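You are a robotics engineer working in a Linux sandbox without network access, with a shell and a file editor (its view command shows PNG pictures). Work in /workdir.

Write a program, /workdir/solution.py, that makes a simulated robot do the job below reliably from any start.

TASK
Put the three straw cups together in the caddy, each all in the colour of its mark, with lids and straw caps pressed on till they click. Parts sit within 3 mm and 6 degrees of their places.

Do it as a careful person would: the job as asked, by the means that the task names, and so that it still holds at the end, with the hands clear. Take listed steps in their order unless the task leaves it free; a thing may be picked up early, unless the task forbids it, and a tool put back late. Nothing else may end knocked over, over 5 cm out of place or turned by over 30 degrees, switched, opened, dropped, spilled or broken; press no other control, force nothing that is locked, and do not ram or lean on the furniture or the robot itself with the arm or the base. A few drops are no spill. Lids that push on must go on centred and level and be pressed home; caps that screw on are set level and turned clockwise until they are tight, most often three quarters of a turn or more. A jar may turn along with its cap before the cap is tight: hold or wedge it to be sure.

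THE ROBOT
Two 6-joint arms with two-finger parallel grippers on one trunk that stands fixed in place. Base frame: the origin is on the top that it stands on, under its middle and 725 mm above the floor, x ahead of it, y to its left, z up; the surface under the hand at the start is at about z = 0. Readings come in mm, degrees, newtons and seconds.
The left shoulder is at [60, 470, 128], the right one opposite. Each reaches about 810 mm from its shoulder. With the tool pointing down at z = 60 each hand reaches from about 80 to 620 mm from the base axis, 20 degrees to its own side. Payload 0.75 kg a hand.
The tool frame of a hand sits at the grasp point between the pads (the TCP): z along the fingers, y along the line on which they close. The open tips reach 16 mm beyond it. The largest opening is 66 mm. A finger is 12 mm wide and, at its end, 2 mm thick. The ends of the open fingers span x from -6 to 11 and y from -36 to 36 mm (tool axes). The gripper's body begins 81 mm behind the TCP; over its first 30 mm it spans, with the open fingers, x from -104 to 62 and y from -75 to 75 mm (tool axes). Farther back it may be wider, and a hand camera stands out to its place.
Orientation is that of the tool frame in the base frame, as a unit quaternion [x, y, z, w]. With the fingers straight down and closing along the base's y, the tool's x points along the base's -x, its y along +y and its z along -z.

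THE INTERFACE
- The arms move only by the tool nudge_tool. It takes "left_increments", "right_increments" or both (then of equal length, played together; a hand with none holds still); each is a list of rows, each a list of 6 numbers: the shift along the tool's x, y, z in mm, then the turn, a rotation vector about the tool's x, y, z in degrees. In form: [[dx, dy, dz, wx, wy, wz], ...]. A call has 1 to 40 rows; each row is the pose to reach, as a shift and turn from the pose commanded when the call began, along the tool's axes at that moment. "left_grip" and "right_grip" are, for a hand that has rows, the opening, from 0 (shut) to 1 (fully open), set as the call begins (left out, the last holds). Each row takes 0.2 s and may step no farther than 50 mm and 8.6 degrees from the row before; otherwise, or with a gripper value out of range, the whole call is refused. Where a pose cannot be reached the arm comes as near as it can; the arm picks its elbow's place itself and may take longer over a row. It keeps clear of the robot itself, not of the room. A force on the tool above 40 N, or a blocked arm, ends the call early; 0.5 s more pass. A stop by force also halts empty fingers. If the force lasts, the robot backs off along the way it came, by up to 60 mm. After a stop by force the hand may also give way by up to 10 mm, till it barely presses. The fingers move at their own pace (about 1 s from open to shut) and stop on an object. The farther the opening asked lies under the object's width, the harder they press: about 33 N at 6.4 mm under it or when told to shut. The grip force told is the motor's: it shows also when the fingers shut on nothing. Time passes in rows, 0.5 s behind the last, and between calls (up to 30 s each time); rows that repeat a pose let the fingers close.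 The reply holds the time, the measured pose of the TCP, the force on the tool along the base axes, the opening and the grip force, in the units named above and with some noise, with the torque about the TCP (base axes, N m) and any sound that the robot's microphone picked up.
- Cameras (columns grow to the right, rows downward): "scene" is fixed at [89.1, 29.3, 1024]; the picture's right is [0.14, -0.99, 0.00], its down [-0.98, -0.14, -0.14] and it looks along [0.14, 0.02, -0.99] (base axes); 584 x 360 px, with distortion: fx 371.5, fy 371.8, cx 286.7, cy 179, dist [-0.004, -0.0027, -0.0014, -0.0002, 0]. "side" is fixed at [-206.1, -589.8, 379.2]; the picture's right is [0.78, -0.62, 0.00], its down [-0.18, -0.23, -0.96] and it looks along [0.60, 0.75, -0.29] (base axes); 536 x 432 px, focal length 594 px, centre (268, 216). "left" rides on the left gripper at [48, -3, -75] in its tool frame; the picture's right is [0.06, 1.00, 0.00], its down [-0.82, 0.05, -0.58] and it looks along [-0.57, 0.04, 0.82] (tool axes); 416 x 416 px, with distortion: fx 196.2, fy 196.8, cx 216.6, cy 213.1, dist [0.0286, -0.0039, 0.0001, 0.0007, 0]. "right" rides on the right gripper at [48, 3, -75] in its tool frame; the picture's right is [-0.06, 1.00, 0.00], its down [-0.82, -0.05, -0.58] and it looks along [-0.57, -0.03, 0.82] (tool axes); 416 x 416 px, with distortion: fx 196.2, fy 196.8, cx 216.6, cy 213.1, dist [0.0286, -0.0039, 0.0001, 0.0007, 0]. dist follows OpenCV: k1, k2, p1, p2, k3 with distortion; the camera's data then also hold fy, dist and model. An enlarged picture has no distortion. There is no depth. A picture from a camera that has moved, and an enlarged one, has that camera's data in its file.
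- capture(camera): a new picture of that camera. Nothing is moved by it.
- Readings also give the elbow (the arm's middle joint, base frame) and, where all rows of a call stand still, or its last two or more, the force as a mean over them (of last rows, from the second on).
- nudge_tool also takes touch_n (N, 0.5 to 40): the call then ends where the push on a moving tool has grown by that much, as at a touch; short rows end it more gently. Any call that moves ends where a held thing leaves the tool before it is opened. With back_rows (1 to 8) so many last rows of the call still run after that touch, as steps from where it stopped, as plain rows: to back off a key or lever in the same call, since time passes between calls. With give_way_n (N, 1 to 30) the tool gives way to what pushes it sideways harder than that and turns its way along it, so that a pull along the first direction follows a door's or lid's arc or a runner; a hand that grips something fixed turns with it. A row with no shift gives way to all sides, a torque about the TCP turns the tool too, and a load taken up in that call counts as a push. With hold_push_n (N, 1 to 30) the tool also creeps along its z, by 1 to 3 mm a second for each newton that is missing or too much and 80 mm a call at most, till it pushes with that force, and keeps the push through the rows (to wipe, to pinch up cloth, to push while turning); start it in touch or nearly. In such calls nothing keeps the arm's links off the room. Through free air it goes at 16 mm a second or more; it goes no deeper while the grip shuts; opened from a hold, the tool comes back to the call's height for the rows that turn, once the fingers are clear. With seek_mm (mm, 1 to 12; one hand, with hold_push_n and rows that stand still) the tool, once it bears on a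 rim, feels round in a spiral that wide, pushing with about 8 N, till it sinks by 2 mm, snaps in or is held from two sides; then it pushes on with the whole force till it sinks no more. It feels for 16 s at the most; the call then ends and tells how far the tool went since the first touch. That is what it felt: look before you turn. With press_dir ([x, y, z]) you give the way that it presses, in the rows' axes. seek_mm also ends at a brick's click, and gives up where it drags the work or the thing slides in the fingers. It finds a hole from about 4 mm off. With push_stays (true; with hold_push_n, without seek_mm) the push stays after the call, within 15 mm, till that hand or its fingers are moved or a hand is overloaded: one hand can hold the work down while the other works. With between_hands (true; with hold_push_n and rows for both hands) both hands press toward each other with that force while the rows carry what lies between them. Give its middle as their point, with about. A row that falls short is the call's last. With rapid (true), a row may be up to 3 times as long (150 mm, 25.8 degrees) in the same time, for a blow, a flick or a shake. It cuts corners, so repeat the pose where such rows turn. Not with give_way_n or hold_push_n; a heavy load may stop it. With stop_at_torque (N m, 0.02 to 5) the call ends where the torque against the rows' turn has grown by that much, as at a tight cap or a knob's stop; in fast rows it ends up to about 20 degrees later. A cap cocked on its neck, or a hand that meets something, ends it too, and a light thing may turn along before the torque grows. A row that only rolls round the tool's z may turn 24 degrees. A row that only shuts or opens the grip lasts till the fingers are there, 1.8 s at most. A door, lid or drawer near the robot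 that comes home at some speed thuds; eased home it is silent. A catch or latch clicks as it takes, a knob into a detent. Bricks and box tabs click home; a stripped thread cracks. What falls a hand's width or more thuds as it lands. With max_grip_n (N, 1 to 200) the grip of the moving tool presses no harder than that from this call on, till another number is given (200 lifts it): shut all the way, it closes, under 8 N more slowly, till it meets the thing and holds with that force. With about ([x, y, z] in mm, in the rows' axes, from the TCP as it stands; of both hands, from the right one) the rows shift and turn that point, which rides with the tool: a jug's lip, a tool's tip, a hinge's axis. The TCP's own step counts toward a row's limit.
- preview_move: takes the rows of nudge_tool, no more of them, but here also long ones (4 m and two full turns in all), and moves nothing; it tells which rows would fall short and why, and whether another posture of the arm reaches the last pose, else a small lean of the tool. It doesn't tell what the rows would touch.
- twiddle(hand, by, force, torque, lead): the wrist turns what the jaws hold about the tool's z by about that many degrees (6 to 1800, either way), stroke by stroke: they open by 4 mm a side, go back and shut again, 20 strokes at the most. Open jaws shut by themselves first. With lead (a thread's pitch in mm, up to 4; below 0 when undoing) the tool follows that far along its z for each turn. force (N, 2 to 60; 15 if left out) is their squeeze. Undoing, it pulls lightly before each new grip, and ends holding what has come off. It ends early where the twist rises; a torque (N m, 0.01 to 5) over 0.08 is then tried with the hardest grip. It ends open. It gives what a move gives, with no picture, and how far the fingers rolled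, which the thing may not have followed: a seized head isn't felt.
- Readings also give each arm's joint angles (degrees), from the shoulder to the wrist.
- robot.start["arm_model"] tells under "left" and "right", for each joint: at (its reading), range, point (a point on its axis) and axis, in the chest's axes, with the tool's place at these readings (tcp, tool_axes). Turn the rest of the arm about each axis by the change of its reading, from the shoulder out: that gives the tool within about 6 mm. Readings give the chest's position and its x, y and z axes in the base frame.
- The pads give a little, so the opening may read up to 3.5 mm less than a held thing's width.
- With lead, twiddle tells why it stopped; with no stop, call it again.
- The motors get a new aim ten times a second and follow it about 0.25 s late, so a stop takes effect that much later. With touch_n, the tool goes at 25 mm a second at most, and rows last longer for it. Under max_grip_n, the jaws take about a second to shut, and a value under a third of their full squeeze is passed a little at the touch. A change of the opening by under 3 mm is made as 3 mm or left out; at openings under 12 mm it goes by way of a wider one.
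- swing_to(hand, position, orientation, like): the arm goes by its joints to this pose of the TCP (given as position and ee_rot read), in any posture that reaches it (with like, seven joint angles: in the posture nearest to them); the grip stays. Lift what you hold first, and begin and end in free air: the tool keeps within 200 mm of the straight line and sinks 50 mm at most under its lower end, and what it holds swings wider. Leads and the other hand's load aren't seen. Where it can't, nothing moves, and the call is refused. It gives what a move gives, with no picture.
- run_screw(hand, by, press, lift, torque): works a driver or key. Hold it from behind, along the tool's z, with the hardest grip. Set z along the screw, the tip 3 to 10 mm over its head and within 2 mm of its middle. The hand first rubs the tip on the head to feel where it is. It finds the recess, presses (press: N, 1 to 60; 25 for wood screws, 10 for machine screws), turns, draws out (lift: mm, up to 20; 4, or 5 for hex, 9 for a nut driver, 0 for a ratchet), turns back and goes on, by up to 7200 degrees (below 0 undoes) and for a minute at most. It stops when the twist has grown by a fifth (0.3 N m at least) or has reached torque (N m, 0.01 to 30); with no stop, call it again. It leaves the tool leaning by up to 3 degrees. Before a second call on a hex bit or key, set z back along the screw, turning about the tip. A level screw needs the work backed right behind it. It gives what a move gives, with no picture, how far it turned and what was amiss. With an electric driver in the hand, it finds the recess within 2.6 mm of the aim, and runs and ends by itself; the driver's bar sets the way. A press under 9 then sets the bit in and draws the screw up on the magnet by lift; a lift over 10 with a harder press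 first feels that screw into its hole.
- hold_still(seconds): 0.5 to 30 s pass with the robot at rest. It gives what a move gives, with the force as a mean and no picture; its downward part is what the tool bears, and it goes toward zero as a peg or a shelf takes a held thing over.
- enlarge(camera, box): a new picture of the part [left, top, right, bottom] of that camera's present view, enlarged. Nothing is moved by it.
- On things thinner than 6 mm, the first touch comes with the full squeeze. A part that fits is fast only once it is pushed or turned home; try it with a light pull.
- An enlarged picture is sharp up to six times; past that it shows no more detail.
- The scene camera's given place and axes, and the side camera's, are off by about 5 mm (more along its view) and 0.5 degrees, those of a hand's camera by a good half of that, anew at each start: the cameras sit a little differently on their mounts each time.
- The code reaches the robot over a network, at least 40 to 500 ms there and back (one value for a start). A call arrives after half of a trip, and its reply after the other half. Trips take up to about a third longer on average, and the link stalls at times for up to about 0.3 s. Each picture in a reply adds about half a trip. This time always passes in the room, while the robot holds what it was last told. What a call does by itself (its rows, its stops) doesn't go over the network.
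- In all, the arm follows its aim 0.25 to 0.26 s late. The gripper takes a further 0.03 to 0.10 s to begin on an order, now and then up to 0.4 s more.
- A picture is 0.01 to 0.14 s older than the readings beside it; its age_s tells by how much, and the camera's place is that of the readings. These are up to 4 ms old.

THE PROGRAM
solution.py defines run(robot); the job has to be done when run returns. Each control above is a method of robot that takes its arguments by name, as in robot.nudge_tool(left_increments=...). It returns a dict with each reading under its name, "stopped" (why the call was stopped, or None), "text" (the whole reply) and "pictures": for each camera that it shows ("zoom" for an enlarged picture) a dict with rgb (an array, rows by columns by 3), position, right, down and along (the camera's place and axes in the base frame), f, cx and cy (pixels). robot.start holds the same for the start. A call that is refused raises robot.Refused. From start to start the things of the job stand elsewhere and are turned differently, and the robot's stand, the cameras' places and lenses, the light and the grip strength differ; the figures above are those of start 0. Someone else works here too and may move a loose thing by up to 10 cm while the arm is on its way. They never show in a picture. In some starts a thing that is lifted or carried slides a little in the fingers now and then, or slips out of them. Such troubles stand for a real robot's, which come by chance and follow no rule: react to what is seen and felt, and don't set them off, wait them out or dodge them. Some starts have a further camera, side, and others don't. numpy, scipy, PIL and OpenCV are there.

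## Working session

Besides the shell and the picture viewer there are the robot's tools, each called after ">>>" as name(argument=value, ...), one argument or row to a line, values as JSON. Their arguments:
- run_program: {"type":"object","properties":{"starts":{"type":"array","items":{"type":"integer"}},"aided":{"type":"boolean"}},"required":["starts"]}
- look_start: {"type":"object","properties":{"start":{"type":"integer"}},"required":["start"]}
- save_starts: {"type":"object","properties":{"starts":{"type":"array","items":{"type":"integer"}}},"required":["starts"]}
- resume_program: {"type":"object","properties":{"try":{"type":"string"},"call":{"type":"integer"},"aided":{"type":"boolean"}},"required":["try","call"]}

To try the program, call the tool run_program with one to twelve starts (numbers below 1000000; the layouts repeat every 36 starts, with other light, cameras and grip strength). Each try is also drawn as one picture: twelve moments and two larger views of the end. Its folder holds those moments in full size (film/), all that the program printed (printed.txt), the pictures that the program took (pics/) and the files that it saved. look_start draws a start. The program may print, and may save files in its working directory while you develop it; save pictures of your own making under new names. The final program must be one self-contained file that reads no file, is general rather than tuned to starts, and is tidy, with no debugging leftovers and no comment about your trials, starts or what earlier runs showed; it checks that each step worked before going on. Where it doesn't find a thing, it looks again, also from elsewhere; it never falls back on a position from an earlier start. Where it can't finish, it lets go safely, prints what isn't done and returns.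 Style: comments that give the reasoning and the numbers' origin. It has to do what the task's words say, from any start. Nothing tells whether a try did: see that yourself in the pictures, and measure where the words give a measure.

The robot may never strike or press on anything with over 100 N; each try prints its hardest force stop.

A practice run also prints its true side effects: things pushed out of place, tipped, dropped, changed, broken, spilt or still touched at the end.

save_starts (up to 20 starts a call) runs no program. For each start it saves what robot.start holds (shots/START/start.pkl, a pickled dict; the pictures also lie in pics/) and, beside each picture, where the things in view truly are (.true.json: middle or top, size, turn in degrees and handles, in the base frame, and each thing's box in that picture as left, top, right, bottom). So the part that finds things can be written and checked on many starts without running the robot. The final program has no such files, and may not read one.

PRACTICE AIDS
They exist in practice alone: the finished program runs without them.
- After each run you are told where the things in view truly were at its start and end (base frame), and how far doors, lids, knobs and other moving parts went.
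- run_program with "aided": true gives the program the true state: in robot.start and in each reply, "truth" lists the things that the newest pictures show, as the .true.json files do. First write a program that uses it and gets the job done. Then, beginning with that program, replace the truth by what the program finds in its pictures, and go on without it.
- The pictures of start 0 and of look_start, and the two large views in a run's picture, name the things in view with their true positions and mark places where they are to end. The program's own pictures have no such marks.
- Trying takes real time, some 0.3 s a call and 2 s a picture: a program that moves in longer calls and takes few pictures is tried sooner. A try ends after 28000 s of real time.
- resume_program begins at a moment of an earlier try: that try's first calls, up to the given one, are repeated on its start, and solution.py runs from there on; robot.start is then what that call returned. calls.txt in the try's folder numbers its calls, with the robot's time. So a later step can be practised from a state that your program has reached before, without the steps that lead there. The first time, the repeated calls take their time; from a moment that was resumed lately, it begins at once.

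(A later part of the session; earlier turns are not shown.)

>>> run_program(
  starts=[29,30,31,32,33,34],
)

```text
start 29: the program ran to its end; ended at 775 s after 479 calls; force stops 0; side effects: none; picture: runs/019_start29/film.png
truly, at the start (base frame, mm): cup caddy middle [327.0, -18.0, 16.0], turned -96.0 degrees; green beaker middle [439.0, 87.0, 44.0], turned -93.0 degrees; green straw middle [296.0, -276.0, 75.0], turned -16.0 degrees; purple beaker middle [408.0, 305.0, 44.0], turned 93.0 degrees; purple straw middle [200.0, -249.0, 75.0], turned -16.0 degrees; yellow beaker middle [334.0, 180.0, 44.0], turned -171.0 degrees; yellow straw middle [248.0, -263.0, 75.0], turned -16.0 degrees; green beaker lid middle [215.0, 43.0, 11.0], turned -88.0 degrees; green straw cap middle [462.0, -70.0, 9.0], turned -7.0 degrees; purple beaker lid middle [139.0, -94.0, 11.0], turned 67.0 degrees; purple straw cap middle [280.0, -178.0, 9.0], turned 49.0 degrees; yellow beaker lid middle [120.0, 52.0, 11.0], turned 146.0 degrees; yellow straw cap middle [232.0, -64.0, 9.0], turned 168.0 degrees; straw holder middle [248.0, -263.0, 16.0], turned -16.0 degrees; syrup tub middle [370.0, -395.0, 22.0], turned -90.0 degrees; sugared toast stick middle [305.0, -395.0, 18.0], turned -95.0 degrees
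truly, at the end (base frame, mm): cup caddy middle [327.0, -18.0, 16.0], turned -96.0 degrees; green beaker middle [342.0, 64.0, 54.0], turned 146.0 degrees; green straw middle [343.0, 63.0, 84.0], turned -111.0 degrees; purple beaker middle [332.0, -18.0, 54.0], turned -28.0 degrees; purple straw middle [333.0, -19.0, 84.0], turned -16.0 degrees; yellow beaker middle [324.0, -100.0, 54.0], turned 94.0 degrees; yellow straw middle [324.0, -100.0, 84.0], turned 15.0 degrees; green beaker lid middle [342.0, 64.0, 102.0], turned 129.0 degrees; green straw cap middle [342.0, 64.0, 154.0], turned 147.0 degrees; purple beaker lid middle [332.0, -18.0, 102.0], turned 69.0 degrees; purple straw cap middle [333.0, -18.0, 154.0], turned -146.0 degrees; yellow beaker lid middle [324.0, -100.0, 102.0], turned -9.0 degrees; yellow straw cap middle [324.0, -100.0, 154.0], turned 175.0 degrees; red pizza box inner wall middle [320.0, -519.0, 2.0], turned to 0.0 degrees (shut 90.0, open 0.0); red pizza box wall top middle [320.0, -547.0, 2.0], turned to -0.0 degrees (shut 90.0, open 0.0); red pizza box front wall middle [320.0, -576.0, 2.0], turned to -0.0 degrees (shut 90.0, open 0.0)
truly, parts that move: red pizza box inner wall turns from 90 (shut) to 0 (open) degrees: 0 at the start, 0 to 0 on the way, 0 at the end; red pizza box wall top turns from 90 (shut) to 0 (open) degrees: -0 at the start, -0 to -0 on the way, -0 at the end; red pizza box front wall turns from 90 (shut) to 0 (open) degrees: -0 at the start, -0 to -0 on the way, -0 at the end
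All three cups are together in the caddy.

start 30: the program ran to its end; ended at 699 s after 475 calls; force stops 0; side effects: none; picture: runs/019_start30/film.png
truly, at the start (base frame, mm): cup caddy middle [377.0, -104.0, 16.0], turned -83.0 degrees; green beaker middle [89.0, 100.0, 44.0], turned -164.0 degrees; green straw middle [248.0, -318.0, 75.0], turned 33.0 degrees; purple beaker middle [442.0, 174.0, 44.0], turned -179.0 degrees; purple straw middle [164.0, -372.0, 75.0], turned 33.0 degrees; yellow beaker middle [356.0, 143.0, 44.0], turned 179.0 degrees; yellow straw middle [206.0, -345.0, 75.0], turned 33.0 degrees; green beaker lid middle [209.0, -89.0, 11.0], turned -90.0 degrees; green straw cap middle [323.0, -303.0, 9.0], turned 28.0 degrees; purple beaker lid middle [77.0, -137.0, 11.0], turned -179.0 degrees; purple straw cap middle [377.0, -393.0, 9.0], turned 155.0 degrees; yellow beaker lid middle [212.0, 84.0, 11.0], turned -108.0 degrees; yellow straw cap middle [162.0, -207.0, 9.0], turned -167.0 degrees; syrup tub middle [370.0, -495.0, 22.0], turned -90.0 degrees; sugared toast stick middle [305.0, -495.0, 18.0], turned -95.0 degrees; serving slate middle [310.0, -495.0, 4.0], turned -90.0 degrees
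truly, at the end (base frame, mm): cup caddy middle [377.0, -104.0, 16.0], turned -83.0 degrees; green beaker middle [373.0, -22.0, 54.0], turned 124.0 degrees; green straw middle [373.0, -21.0, 84.0], turned -103.0 degrees; purple beaker middle [382.0, -103.0, 54.0], turned -108.0 degrees; purple straw middle [382.0, -103.0, 84.0], turned -93.0 degrees; yellow beaker middle [391.0, -185.0, 54.0], turned -145.0 degrees; yellow straw middle [391.0, -184.0, 84.0], turned -88.0 degrees; green beaker lid middle [373.0, -22.0, 102.0], turned -90.0 degrees; green straw cap middle [373.0, -23.0, 154.0], turned 179.0 degrees; purple beaker lid middle [382.0, -103.0, 102.0], turned 170.0 degrees; purple straw cap middle [382.0, -103.0, 154.0], turned -179.0 degrees; yellow beaker lid middle [391.0, -185.0, 102.0], turned -167.0 degrees; yellow straw cap middle [391.0, -184.0, 154.0], turned -178.0 degrees; sugared toast stick middle [305.0, -495.0, 18.0], turned -95.0 degrees; golden toast stick middle [245.0, -495.0, 18.0], turned -86.0 degrees; syrup tub middle [370.0, -495.0, 22.0], turned -90.0 degrees
Trouble: the green beaker is not where it was
Trouble: not where it was: yellow straw
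Trouble: the yellow cap lies the other way round
All three cups are together in the caddy.

start 31: the program ran to its end; ended at 717 s after 455 calls; force stops 0; side effects: none; picture: runs/019_start31/film.png
truly, at the start (base frame, mm): cup caddy middle [354.0, -100.0, 16.0], turned -90.0 degrees; green beaker middle [259.0, 208.0, 44.0], turned 168.0 degrees; green straw middle [390.0, -334.0, 75.0], turned -7.0 degrees; purple beaker middle [213.0, 82.0, 44.0], turned 84.0 degrees; purple straw middle [290.0, -322.0, 75.0], turned -7.0 degrees; yellow beaker middle [448.0, -1.0, 44.0], turned 89.0 degrees; yellow straw middle [340.0, -328.0, 75.0], turned -7.0 degrees; green beaker lid middle [228.0, -111.0, 11.0], turned 68.0 degrees; green straw cap middle [252.0, -207.0, 9.0], turned 74.0 degrees; purple beaker lid middle [84.0, -143.0, 11.0], turned -115.0 degrees; purple straw cap middle [134.0, -64.0, 9.0], turned 4.0 degrees; yellow beaker lid middle [327.0, 100.0, 11.0], turned -83.0 degrees; yellow straw cap middle [132.0, -271.0, 9.0], turned 167.0 degrees; syrup tub middle [370.0, -495.0, 22.0], turned -90.0 degrees; sugared toast stick middle [305.0, -495.0, 18.0], turned -95.0 degrees; straw holder middle [340.0, -328.0, 16.0], turned -7.0 degrees
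truly, at the end (base frame, mm): cup caddy middle [354.0, -100.0, 16.0], turned -90.0 degrees; green beaker middle [359.0, -18.0, 54.0], turned 145.0 degrees; green straw middle [360.0, -19.0, 84.0], turned -71.0 degrees; purple beaker middle [360.0, -101.0, 54.0], turned 110.0 degrees; purple straw middle [360.0, -100.0, 84.0], turned 17.0 degrees; yellow beaker middle [360.0, -182.0, 54.0], turned 125.0 degrees; yellow straw middle [359.0, -182.0, 84.0], turned 18.0 degrees; green beaker lid middle [359.0, -18.0, 102.0], turned 69.0 degrees; green straw cap middle [360.0, -19.0, 154.0], turned -154.0 degrees; purple beaker lid middle [360.0, -101.0, 102.0], turned -66.0 degrees; purple straw cap middle [360.0, -100.0, 154.0], turned -178.0 degrees; yellow beaker lid middle [360.0, -182.0, 102.0], turned -94.0 degrees; yellow straw cap middle [360.0, -182.0, 154.0], turned 170.0 degrees; sugared toast stick middle [305.0, -495.0, 18.0], turned -95.0 degrees; golden toast stick middle [245.0, -495.0, 18.0], turned -86.0 degrees; syrup tub middle [370.0, -495.0, 22.0], turned -90.0 degrees
All three cups are together in the caddy.

start 32: the program ran to its end; ended at 676 s after 462 calls; force stops 0; side effects: none; picture: runs/019_start32/film.png
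truly, at the start (base frame, mm): cup caddy middle [334.0, -52.0, 16.0], turned -81.0 degrees; green beaker middle [192.0, 202.0, 44.0], turned -80.0 degrees; green straw middle [296.0, -321.0, 75.0], turned -6.0 degrees; purple beaker middle [454.0, 127.0, 44.0], turned 104.0 degrees; purple straw middle [197.0, -311.0, 75.0], turned -6.0 degrees; yellow beaker middle [300.0, 177.0, 44.0], turned 95.0 degrees; yellow straw middle [247.0, -316.0, 75.0], turned -6.0 degrees; green beaker lid middle [159.0, -137.0, 11.0], turned 8.0 degrees; green straw cap middle [224.0, -175.0, 9.0], turned 82.0 degrees; purple beaker lid middle [455.0, -165.0, 11.0], turned 103.0 degrees; purple straw cap middle [157.0, 99.0, 9.0], turned -9.0 degrees; yellow beaker lid middle [433.0, 223.0, 11.0], turned -110.0 degrees; yellow straw cap middle [391.0, -235.0, 9.0], turned 7.0 degrees; straw holder middle [247.0, -316.0, 16.0], turned -6.0 degrees; straw cup leaflet middle [611.0, -40.0, 133.0], turned -92.0 degrees; sugared toast stick middle [305.0, -445.0, 18.0], turned -95.0 degrees
truly, at the end (base frame, mm): cup caddy middle [334.0, -52.0, 16.0], turned -81.0 degrees; green beaker middle [329.0, 30.0, 54.0], turned -81.0 degrees; green straw middle [329.0, 29.0, 84.0], turned -88.0 degrees; purple beaker middle [340.0, -51.0, 54.0], turned 18.0 degrees; purple straw middle [339.0, -52.0, 84.0], turned 26.0 degrees; yellow beaker middle [353.0, -132.0, 54.0], turned 154.0 degrees; yellow straw middle [353.0, -132.0, 84.0], turned 32.0 degrees; green beaker lid middle [329.0, 30.0, 102.0], turned 18.0 degrees; green straw cap middle [329.0, 29.0, 154.0], turned -164.0 degrees; purple beaker lid middle [340.0, -51.0, 102.0], turned 139.0 degrees; purple straw cap middle [340.0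, -51.0, 154.0], turned -179.0 degrees; yellow beaker lid middle [353.0, -132.0, 102.0], turned 165.0 degrees; yellow straw cap middle [353.0, -131.0, 154.0], turned -172.0 degrees; sugared toast stick middle [305.0, -445.0, 18.0], turned -95.0 degrees; golden toast stick middle [245.0, -445.0, 18.0], turned -86.0 degrees; syrup tub middle [370.0, -445.0, 22.0], turned -90.0 degrees
Trouble: not where it was: purple cap
All three cups are together in the caddy.

start 33: the program ran to its end; ended at 828 s after 505 calls; force stops 0; side effects: none; picture: runs/019_start33/film.png
truly, at the start (base frame, mm): cup caddy middle [350.0, -86.0, 16.0], turned -94.0 degrees; green beaker middle [423.0, 329.0, 44.0], turned -78.0 degrees; green straw middle [303.0, -287.0, 75.0], turned 19.0 degrees; purple beaker middle [532.0, 218.0, 44.0], turned -31.0 degrees; purple straw middle [208.0, -320.0, 75.0], turned 19.0 degrees; yellow beaker middle [407.0, 89.0, 44.0], turned 85.0 degrees; yellow straw middle [255.0, -303.0, 75.0], turned 19.0 degrees; green beaker lid middle [151.0, 112.0, 11.0], turned 35.0 degrees; green straw cap middle [451.0, -13.0, 9.0], turned 165.0 degrees; purple beaker lid middle [184.0, -21.0, 11.0], turned -45.0 degrees; purple straw cap middle [427.0, -316.0, 9.0], turned -67.0 degrees; yellow beaker lid middle [200.0, -189.0, 11.0], turned 75.0 degrees; yellow straw cap middle [412.0, -256.0, 9.0], turned 66.0 degrees; straw holder middle [255.0, -303.0, 16.0], turned 19.0 degrees; straw cup leaflet middle [604.0, -88.0, 133.0], turned -90.0 degrees; syrup tub middle [370.0, -445.0, 22.0], turned -90.0 degrees
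truly, at the end (base frame, mm): cup caddy middle [350.0, -86.0, 16.0], turned -94.0 degrees; green beaker middle [362.0, -5.0, 54.0], turned 175.0 degrees; green straw middle [362.0, -6.0, 84.0], turned -74.0 degrees; purple beaker middle [356.0, -86.0, 54.0], turned -127.0 degrees; purple straw middle [356.0, -87.0, 84.0], turned 25.0 degrees; yellow beaker middle [350.0, -169.0, 54.0], turned 144.0 degrees; yellow straw middle [349.0, -168.0, 84.0], turned 31.0 degrees; green beaker lid middle [362.0, -5.0, 102.0], turned -71.0 degrees; green straw cap middle [363.0, -4.0, 154.0], turned 101.0 degrees; purple beaker lid middle [356.0, -86.0, 102.0], turned -45.0 degrees; purple straw cap middle [356.0, -86.0, 154.0], turned 180.0 degrees; yellow beaker lid middle [350.0, -169.0, 102.0], turned 74.0 degrees; yellow straw cap middle [349.0, -168.0, 154.0], turned 152.0 degrees; sugared toast stick middle [305.0, -445.0, 18.0], turned -95.0 degrees; golden toast stick middle [245.0, -445.0, 18.0], turned -86.0 degrees; syrup tub middle [370.0, -445.0, 22.0], turned -90.0 degrees
truly, parts that move: red pizza box inner wall turns from 90 (shut) to 0 (open) degrees: 0 at the start, 0 to 0 on the way, 0 at the end
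Trouble: the green lid is not where it was
All three cups are together in the caddy.

start 34: the program ran to its end; ended at 674 s after 443 calls; force stops 0; side effects: none; picture: runs/019_start34/film.png
truly, at the start (base frame, mm): cup caddy middle [322.0, -95.0, 16.0], turned -176.0 degrees; green beaker middle [330.0, 171.0, 44.0], turned -136.0 degrees; green straw middle [456.0, -293.0, 75.0], turned 22.0 degrees; purple beaker middle [372.0, 43.0, 44.0], turned -95.0 degrees; purple straw middle [363.0, -331.0, 75.0], turned 22.0 degrees; yellow beaker middle [108.0, 103.0, 44.0], turned 143.0 degrees; yellow straw middle [410.0, -312.0, 75.0], turned 22.0 degrees; green beaker lid middle [241.0, 102.0, 11.0], turned -3.0 degrees; green straw cap middle [296.0, -281.0, 9.0], turned -104.0 degrees; purple beaker lid middle [98.0, -29.0, 11.0], turned -24.0 degrees; purple straw cap middle [320.0, -233.0, 9.0], turned 148.0 degrees; yellow beaker lid middle [127.0, -132.0, 11.0], turned -149.0 degrees; yellow straw cap middle [250.0, -280.0, 9.0], turned 19.0 degrees; syrup tub middle [370.0, -445.0, 22.0], turned -90.0 degrees; sugared toast stick middle [305.0, -445.0, 18.0], turned -95.0 degrees; serving slate middle [310.0, -445.0, 4.0], turned -90.0 degrees
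truly, at the end (base frame, mm): cup caddy middle [322.0, -95.0, 16.0], turned -176.0 degrees; green beaker middle [403.0, -95.0, 54.0], turned -76.0 degrees; green straw middle [403.0, -95.0, 84.0], turned 54.0 degrees; purple beaker middle [322.0, -101.0, 54.0], turned 0.0 degrees; purple straw middle [322.0, -101.0, 84.0], turned 137.0 degrees; yellow beaker middle [241.0, -106.0, 54.0], turned 95.0 degrees; yellow straw middle [241.0, -106.0, 84.0], turned 19.0 degrees; green beaker lid middle [403.0, -95.0, 102.0], turned -75.0 degrees; green straw cap middle [403.0, -95.0, 154.0], turned -83.0 degrees; purple beaker lid middle [322.0, -101.0, 102.0], turned -155.0 degrees; purple straw cap middle [321.0, -101.0, 154.0], turned -98.0 degrees; yellow beaker lid middle [241.0, -106.0, 102.0], turned -148.0 degrees; yellow straw cap middle [241.0, -107.0, 154.0], turned -180.0 degrees; sugared toast stick middle [305.0, -445.0, 18.0], turned -95.0 degrees; syrup tub middle [370.0, -445.0, 22.0], turned -90.0 degrees; golden toast stick middle [245.0, -445.0, 18.0], turned -86.0 degrees
All three cups are together in the caddy.
```

```bash
cd /workdir && ls && wc -l src/*.py && cat build.sh && cat dev/dbg.py && grep -n "DBG\|GONE" src/*.py | wc -l
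```

```text
__pycache__
build.sh
dev
pics
runs
shots
solution.py
src
start0
    82 src/a_geom.py
    96 src/b_shapes.py
    52 src/b_things.py
   211 src/c_view.py
    68 src/d_chain.py
   214 src/e_arm.py
   443 src/f_world.py
   189 src/g_plan.py
   197 src/h_survey.py
   151 src/h_trace.py
   153 src/i_planner.py
   382 src/j_hands.py
   238 src/k_job.py
  2476 total
#!/bin/sh
cd /workdir; cat src/*.py "$@" > solution.py; python3 -m py_compile solution.py

import pickle, time, traceback, os, resource
np.set_printoptions(precision=2,suppress=True,linewidth=220,legacy='1.25')
def _fmt(x):
    if isinstance(x,(float,np.floating)): return f'{x:.2f}'
    if isinstance(x,tuple): return '('+' '.join(map(_fmt,x))+')'
    return str(x)
_out=open('dbg.txt','w')
def DBG(*a): print(*map(_fmt,a),file=_out,flush=True)
LOG=[]
_look=Station.look
def _meta(v): return {k:x for k,x in v.__dict__.items() if k not in('rgb','hsv','maps')}
def _look2(self,camera,points=None,border=12.0):
    v=_look(self,camera,points,border); v.number=len(LOG)
    v.things={n:t.T.copy() for n,t in self.things.items()}; v.call=self.calls
    LOG.append(_meta(v))
    return v
Station.look=_look2
_fit=Station.fit
def _fit2(self,things,views,*a,**k):
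    _fit(self,things,views,*a,**k)
    if len(views)<4:
        for v in views: v.fitted={t.name:t.T.copy() for t in things}
        DBG('        views',[v.number for v in views])
    for v in views: LOG[v.number]=_meta(v)
Station.fit=_fit2
_call=Station.call
Station.calls=0
def _call2(self,name,**kw):
    r=_call(self,name,**kw); self.calls+=1
    if 't' in r: self.t=r['t']
    if r.get('truth'):
        self.truth=getattr(self,'truth',{}); self.truth.update({t['name'].replace('beaker lid','lid').replace('straw cap','cap').replace('cup caddy','caddy').replace('straw holder','holder'):t for t in r['truth']})
    if 'left_position' in r:
        extra=[l for l in r['text'].splitlines() if not l.startswith(('left_','right_','chest','t:','left joints','right joints','stops so far'))]
        if extra: DBG('   >>',self.calls,r.get('t'),name,extra)
    return r
Station.call=_call2
def dump(st,name='log.pkl'):
    out=LOG
    pickle.dump(dict(views=out,start=getattr(st,'start0',st.robot.start),scene=st.scene_error,errors={h:a.errors for h,a in st.arms.items()},things={n:(t.kind,t.colour,t.T,getattr(t.shape,'marks',None)) for n,t in st.things.items()},fix=[T for s,T in st.fixtures if s is LEAFLET],truth=getattr(st,'truth',None)),open(name,'wb'))
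def checkpoint(st,tag):
    DBG(f'== {tag} call {st.calls} t {st.t} cpu {time.process_time():.0f} wall {time.time()-_T0:.0f} MB {resource.getrusage(0).ru_maxrss//1000}'); dump(st)
    pickle.dump(dict(start=getattr(st,'start0',st.robot.start),calls=st.calls,scene=st.scene_error,arms={h:(a.errors,(a.aim,a.anchored,a.way,a.learned),a.held and a.held.name,a.in_hand) for h,a in st.arms.items()},
        things={n:(t.kind,t.colour,t.T,getattr(t.shape,'marks',None),(t.done,t.clicked)) for n,t in st.things.items()},lost={n:(t.kind,t.colour,t.T) for n,t in st.lost.items()},holes=getattr(st,'holes',None),fix=[(None if s is LEAFLET else s.clouds,T) for s,T in st.fixtures[3:]],
        unknown=st.unknown.data,wood={n:l.wood for n,l in st.lenses.items()}),open(f'cp_{st.calls}.pkl','wb'))
def restore(cls,robot,path):
    d=pickle.load(open(path,'rb')); now=robot.start
    class R: start=d['start']
    st=cls(R); st.robot=robot; st.start0=d['start']; st.calls=d['calls']; st.scene_error=d['scene']
    for n,(kind,colour,T,marks,done) in d['things'].items():
        st.things[n]=Thing(kind,colour,Caddy(marks) if kind=='caddy' else HOLDER if kind=='holder' else SHAPES[kind],T); st.things[n].done,st.things[n].clicked=done
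    st.lost={n:Thing(k,c,HOLDER if k=='holder' else SHAPES[k],T) for n,(k,c,T) in d['lost'].items()}; st.holes=d['holes']
    for h,a in st.arms.items():
        a.errors,(a.aim,a.anchored,a.way,a.learned),held,a.in_hand=d['arms'][h]; a.held=held and st.things[held]
    st.fixtures+=[(LEAFLET if c is None else Solid(c),T) for c,T in d['fix']]; st.unknown=cKDTree(d['unknown'])
    for n,l in st.lenses.items(): l.wood=d['wood'][n]
    st.call('hold_still',seconds=0.5)
    return st
_T0=time.time()
def compare(st):
    for n,t in st.things.items():
        tr=getattr(st,'truth',{}).get(n)
        s=f'{n:14s} {t.middle} match {getattr(t,"match",0):.2f} seen {getattr(t,"seen",0):.0f}'
        if tr:
            s+=f' err {t.middle-tr["centre"]}'
            if t.kind=='cap': s+=f' yaw err {wrapped(np.arctan2(t.T[1,2],t.T[0,2])-tr["yaw"]*DEG)/DEG:.0f}'
        DBG(s)
    DBG('leaflets',[(T[:2,3].round(),round(np.arctan2(T[1,0],T[0,0])/DEG)) for s,T in st.fixtures[3:]])
    for h,a in st.arms.items(): DBG(h,a.errors[:6]/DEG,a.errors[6:9],a.errors[9:12]/DEG,a.errors[12:15],a.errors[15:]/DEG)
    DBG('scene',st.scene_error[:3],st.scene_error[3:]/DEG)

GONE=[]
def DBG_STEP(st,step): checkpoint(st,step[0].name if step else 'stock')
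def DBG_SURVEY(st):
    global JOB
    JOB=st; compare(st); checkpoint(st,'survey')
_init=Job.__init__
def _init2(self,robot):
    global JOB
    JOB=self; _init(self,robot)
Job.__init__=_init2
_run=run
def run(robot):
    try:
        if RESUME:
            st=restore(Job,robot,RESUME); st.assemble(); st.finish()
        else: _run(robot)
    except Exception: DBG(traceback.format_exc()); print(traceback.format_exc())
    finally: DBG('end',JOB.calls,getattr(JOB,'t',0),time.process_time(),time.time()-_T0); dump(JOB)
RESUME=None
27
```

```bash
cd /workdir && cat src/a_geom.py src/b_shapes.py src/b_things.py
```

```text
import collections
import contextlib
import itertools

import cv2
import numpy as np
from scipy import ndimage
from scipy.spatial import ConvexHull, cKDTree
from scipy.spatial.transform import Rotation

COLOURS = ("green", "purple", "yellow")
SIDES = ("left", "right")
UP = np.array([0.0, 0.0, 1.0])
DEG = np.pi / 180


# ---------------------------------------------------------------- poses
# A pose is a 4 x 4 matrix in the base frame; lengths are mm, angles radians.

def unit(v):
    v = np.asarray(v, float)
    return v / np.maximum(np.linalg.norm(v, axis=-1, keepdims=True), 1e-12)


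def rot(vector):
    return cv2.Rodrigues(np.array(vector, float))[0]


def rotvec(R):
    return Rotation.from_matrix(R).as_rotvec()


def pose(p=(0, 0, 0), R=None):
    T = np.eye(4)
    T[:3, 3] = p
    if R is not None:
        T[:3, :3] = R
    return T


def inv(T):
    return pose(-T[:3, :3].T @ T[:3, 3], T[:3, :3].T)


def apply(T, X):
    return np.asarray(X, float) @ T[:3, :3].T + T[:3, 3]


def moved(T, step):
    """T shifted by step[:3] and turned about its own origin by step[3:] (base axes)."""
    return pose(T[:3, 3] + step[:3], rot(step[3:]) @ T[:3, :3])


def shifted(T, by):
    return pose(T[:3, 3] + by, T[:3, :3])


def gap(T, goal):
    """The step that moves T to goal."""
    return np.r_[goal[:3, 3] - T[:3, 3], rotvec(goal[:3, :3] @ T[:3, :3].T)]


def turn_between(a, b):
    """The least rotation (as a vector) that lays direction a on direction b."""
    c = np.cross(a, b)
    if np.linalg.norm(c) < 1e-9 and np.dot(a, b) < 0:
        return np.pi * unit(np.cross(a, [0.36, 0.48, 0.8]))
    return unit(c) * np.arctan2(np.linalg.norm(c), np.dot(a, b))


def along(p, axis):
    """Pose of a round part at p whose own z lies along axis."""
    return pose(p, rot(turn_between(UP, unit(axis))))


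def heading(angle):
    return np.array([np.cos(angle), np.sin(angle), 0.0])


def tool_axes(yaw, pitch=0.0, lean=0.0):
    """Fingers down with the camera looking toward yaw; pitch raises them that way, lean to the side."""
    return rot(UP * yaw) @ np.diag([-1.0, 1.0, -1.0]) @ rot([0, -pitch, 0]) @ rot([lean, 0, 0])


# ---------------------------------------------------------------- shapes

class Solid:
    """A union of convex pieces, for lines of sight and clearances."""

    def __init__(self, clouds):
        self.clouds = [np.asarray(c, float) for c in clouds]
        self.planes = [np.unique(ConvexHull(c).equations.round(5), axis=0) for c in self.clouds]
        self.corners = np.vstack(self.clouds)
        self.middle = (self.corners.min(0) + self.corners.max(0)) / 2
        self.radius = np.linalg.norm(self.corners - self.middle, axis=1).max()

    def distance(self, X):
        """Distance of points from the surface, below 0 inside (a lower bound beside corners)."""
        return np.min([(X @ p[:, :3].T + p[:, 3]).max(-1) for p in self.planes], axis=0)

    def hit(self, eye, rays, margin=0.0):
        """The multiple of each ray at which it enters the shape grown by margin, or infinity."""
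        first = np.full(len(rays), np.inf)
        near = np.linalg.norm(np.cross(unit(rays), self.middle - eye), axis=1) < self.radius + 2 * margin
        for p in self.planes if near.any() else ():
            slope = rays[near] @ p[:, :3].T
            t = -(p[:, :3] @ eye + p[:, 3] - margin) / np.where(np.abs(slope) < 1e-9, 1e-9, slope)
            enter = np.where(slope <= -1e-9, t, 0).max(1)
            leave = np.where(slope > -1e-9, t, np.inf).min(1)
            first[near] = np.where(enter < leave, np.minimum(first[near], enter), first[near])
        return first


def ring(r, z, n=24, centre=(0, 0)):
    a = np.arange(n) * 2 * np.pi / n
    return np.c_[centre[0] + r * np.cos(a), centre[1] + r * np.sin(a), np.full(n, float(z))]


def box(xs, ys, zs):
    return np.array(list(itertools.product(xs, ys, zs)), float)


def line(a, b, outward, n):
    """Edge samples from a to b: points, their direction and a direction that leads outward."""
    a, b = np.array(a, float), np.array(b, float)
    X = a + (np.arange(n)[:, None] + 1.0) / (n + 1) * (b - a)
    return X, np.tile(unit(b - a), (n, 1)), np.tile(np.array(outward, float), (n, 1))


def circle(r, z, n, centre=(0, 0)):
    out = ring(1, 0, n)
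    return ring(r, z, n, centre), np.cross(UP, out), out


def joined(samples):
    return tuple(np.vstack(part) for part in zip(*samples))


def rectangle(xs, ys, z, spacing):
    nx, ny = (int(abs(v[1] - v[0]) / spacing) for v in (xs, ys))
    return joined([line((xs[0], y, z), (xs[1], y, z), (0, s, 0), nx) for y, s in zip(ys, (-1, 1))]
                  + [line((x, ys[0], z), (x, ys[1], z), (s, 0, 0), ny) for x, s in zip(xs, (-1, 1))])


class Round(Solid):
    """A turned part, from convex profiles of (radius, height); bores are (radius, height, facing)."""

    def __init__(self, profiles, bores, core):
        super().__init__([np.vstack([ring(r, z) for r, z in p]) for p in profiles])
        self.profiles, self.bores = profiles, bores
        self.core = np.vstack([ring(r, z, 6 if r else 1) for r, z in core])      # points well inside the outline
        self.length = max(z for p in profiles for _, z in p)

    def edges(self, eye, colour):
        """The outline as seen from eye (in the part's axes), and the dark mouth of a bore."""
        samples, out = [], ring(1, 0, 48)
        reach, bearing = np.hypot(eye[0], eye[1]) + 1e-9, np.arctan2(eye[1], eye[0])
        for profile in self.profiles:
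            faces = [(np.tile(-UP, (48, 1)), np.full(48, eye[2] < profile[0][1]))]
            for (r0, z0), (r1, z1) in zip(profile, profile[1:]):
                slope = (r1 - r0) / (z1 - z0)
                limit = (r0 + slope * (eye[2] - z0)) / reach
                faces.append((unit(out - slope * UP), out @ eye > limit * reach))
                if abs(limit) < 1:
                    for a in (bearing + np.arccos(limit), bearing - np.arccos(limit)):
                        h = heading(a)
                        n = int(np.clip(np.hypot(z1 - z0, r1 - r0) / self.radius * 14, 1, 26))
                        samples.append(line(h * r0 + UP * z0, h * r1 + UP * z1, h - slope * UP, n))
            faces.append((np.tile(UP, (48, 1)), np.full(48, eye[2] > profile[-1][1])))
            for (r, z), (n0, seen0), (n1, seen1) in zip(profile, faces, faces[1:]):
                keep = (seen0 != seen1) & (np.arange(48) % (1 if r > 0.25 * self.radius else 3) == 0)
                X, tangent, _ = circle(r, z, 48)
                samples.append((X[keep], tangent[keep], (n0 + n1)[keep]))
        found = [(colour, True, joined(samples))]
        for r, z, facing in self.bores:
            if facing * (eye[2] - z) > 0.9 * reach:      # else the chamfer hides it
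                found.append(("dark", False, circle(r, z, 20)))
        return found


# Sizes of the parts, measured in enlarged pictures. A round part's z leads from its foot to its top.
BEAKER = Round([[(25.5, 0), (26.1, 2), (29.25, 87.8)]], [], [(20, 30), (22, 55), (24, 80)])
LID = Round([[(23.7, 0), (25.1, 2.5), (25.1, 7)], [(29.8, 7), (29.8, 10.4), (29.2, 11)], [(9.2, 11), (9.2, 21)]],
            [], [(16, 10), (24, 10)])
STRAW = Round([[(3, 0), (4, 1), (4, 139), (3, 140)], [(4.1, 125), (7, 128), (7, 130)]], [],
              [(0, z) for z in range(8, 130, 10)])
CAP = Round([[(8.5, 0), (8.5, 15.2), (6.4, 19), (2.8, 20.2)]], [(4.3, 1.6, -1)], [(4, 8), (4, 14)])
SHAPES = {"beaker": BEAKER, "lid": LID, "straw": STRAW, "cap": CAP}
HOLDER = Solid([box((-75, 75), (-25, 25), (0, 32))])
STRAW_IN_HOLDER, HOLDER_PITCH = 5.0, 50.0       # height of a straw's foot, distance between the holes
BEAKER_FLOOR, BORE = 4.0, 15.0                  # heights of the inner floor, and of the middle of a lid's bore
WELL_PITCH, WELL_Y, WELL_FLOOR, CADDY_TOP, MARK_Y = 82.0, 6.0, 10.0, 32.0, -39.7
LYING = {"beaker": 87.9 * DEG, "straw": 88.7 * DEG, "cap": 90 * DEG}    # the axis of a part on its side, from upright


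class Caddy(Solid):
    """The white block: three wells along its x, each with a coloured mark at the -y edge."""

    def __init__(self, marks):
        super().__init__([box((-125, 125), (-49, 49), (0, CADDY_TOP))])
        self.marks = marks
        self.patches = {colour: Solid([box((x - 20, x + 20), (-49, -30), (CADDY_TOP - 12, CADDY_TOP))])
                        for x, colour in zip((-WELL_PITCH, 0, WELL_PITCH), marks)}

    def edges(self, eye, colour):
        X, tangent, outward = rectangle((-125.2, 125.2), (-49.2, 49.2), CADDY_TOP, 6)
        plain = (X[:, 1] > -49) | (np.abs((X[:, 0] + WELL_PITCH / 2) % WELL_PITCH - WELL_PITCH / 2) > 23)
        found = [("white", False, (X[plain], tangent[plain], outward[plain]))]
        for x, mark in zip((-WELL_PITCH, 0, WELL_PITCH), self.marks):
            X, tangent, outward = rectangle((x - 19.9, x + 19.9), (-49, -30.4), CADDY_TOP, 4)
            inner = X[:, 1] > -48
            found.append((mark, False, (X[inner], tangent[inner], outward[inner])))
            found.append(("grey", False, circle(27.3, CADDY_TOP - 2, 30, (x, WELL_Y))))
        return found


# The leaflets are A3 sheets that lean back on a prop; the origin is the middle of the front foot.
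LEAFLET = Solid([np.vstack([box((0, 193), (-210, 210), (0,)), box((134,), (-210, 210), (265,))])])
CLUTTER = 38.0      # height of the food on a slate
# The robot's own camera mast leans back from the origin; each arm stands on a plinth.
MAST = Solid([np.vstack([ring(50, 0), ring(50, 50), ring(35, 105)]), box((-150, -78), (-50, 50), (645, 700)),
              np.vstack([ring(20, 60, 12), ring(20, 700, 12, (-165, 0))])])
PLINTH = Solid([np.vstack([ring(110, 0), ring(110, 20), ring(70, 80), ring(55, 160)])])

# The hand in tool axes, from the given spans and from pictures of it. A finger's y starts at its pad.
FINGERS = {s: Solid([np.vstack([box((-6.5, 6.5), (0, 2.5 * s), (16,)), box((-25, 34), (0, 31 * s), (-40, -55)),
                                box((-20, 20), (0, 31 * s), (-78,))])]) for s in (1, -1)}
PALM = Solid([box((-27, 27), (-76, 76), (-108, -75)), box((27, 63), (-12, 12), (-95, -64)),
              box((-32, 32), (-32, 32), (-228, -108)), box((-114, -32), (-26, 26), (-150, -97))])
LINK = Solid([np.vstack([ring(45, -20, 8), ring(45, 300, 8)])])
```

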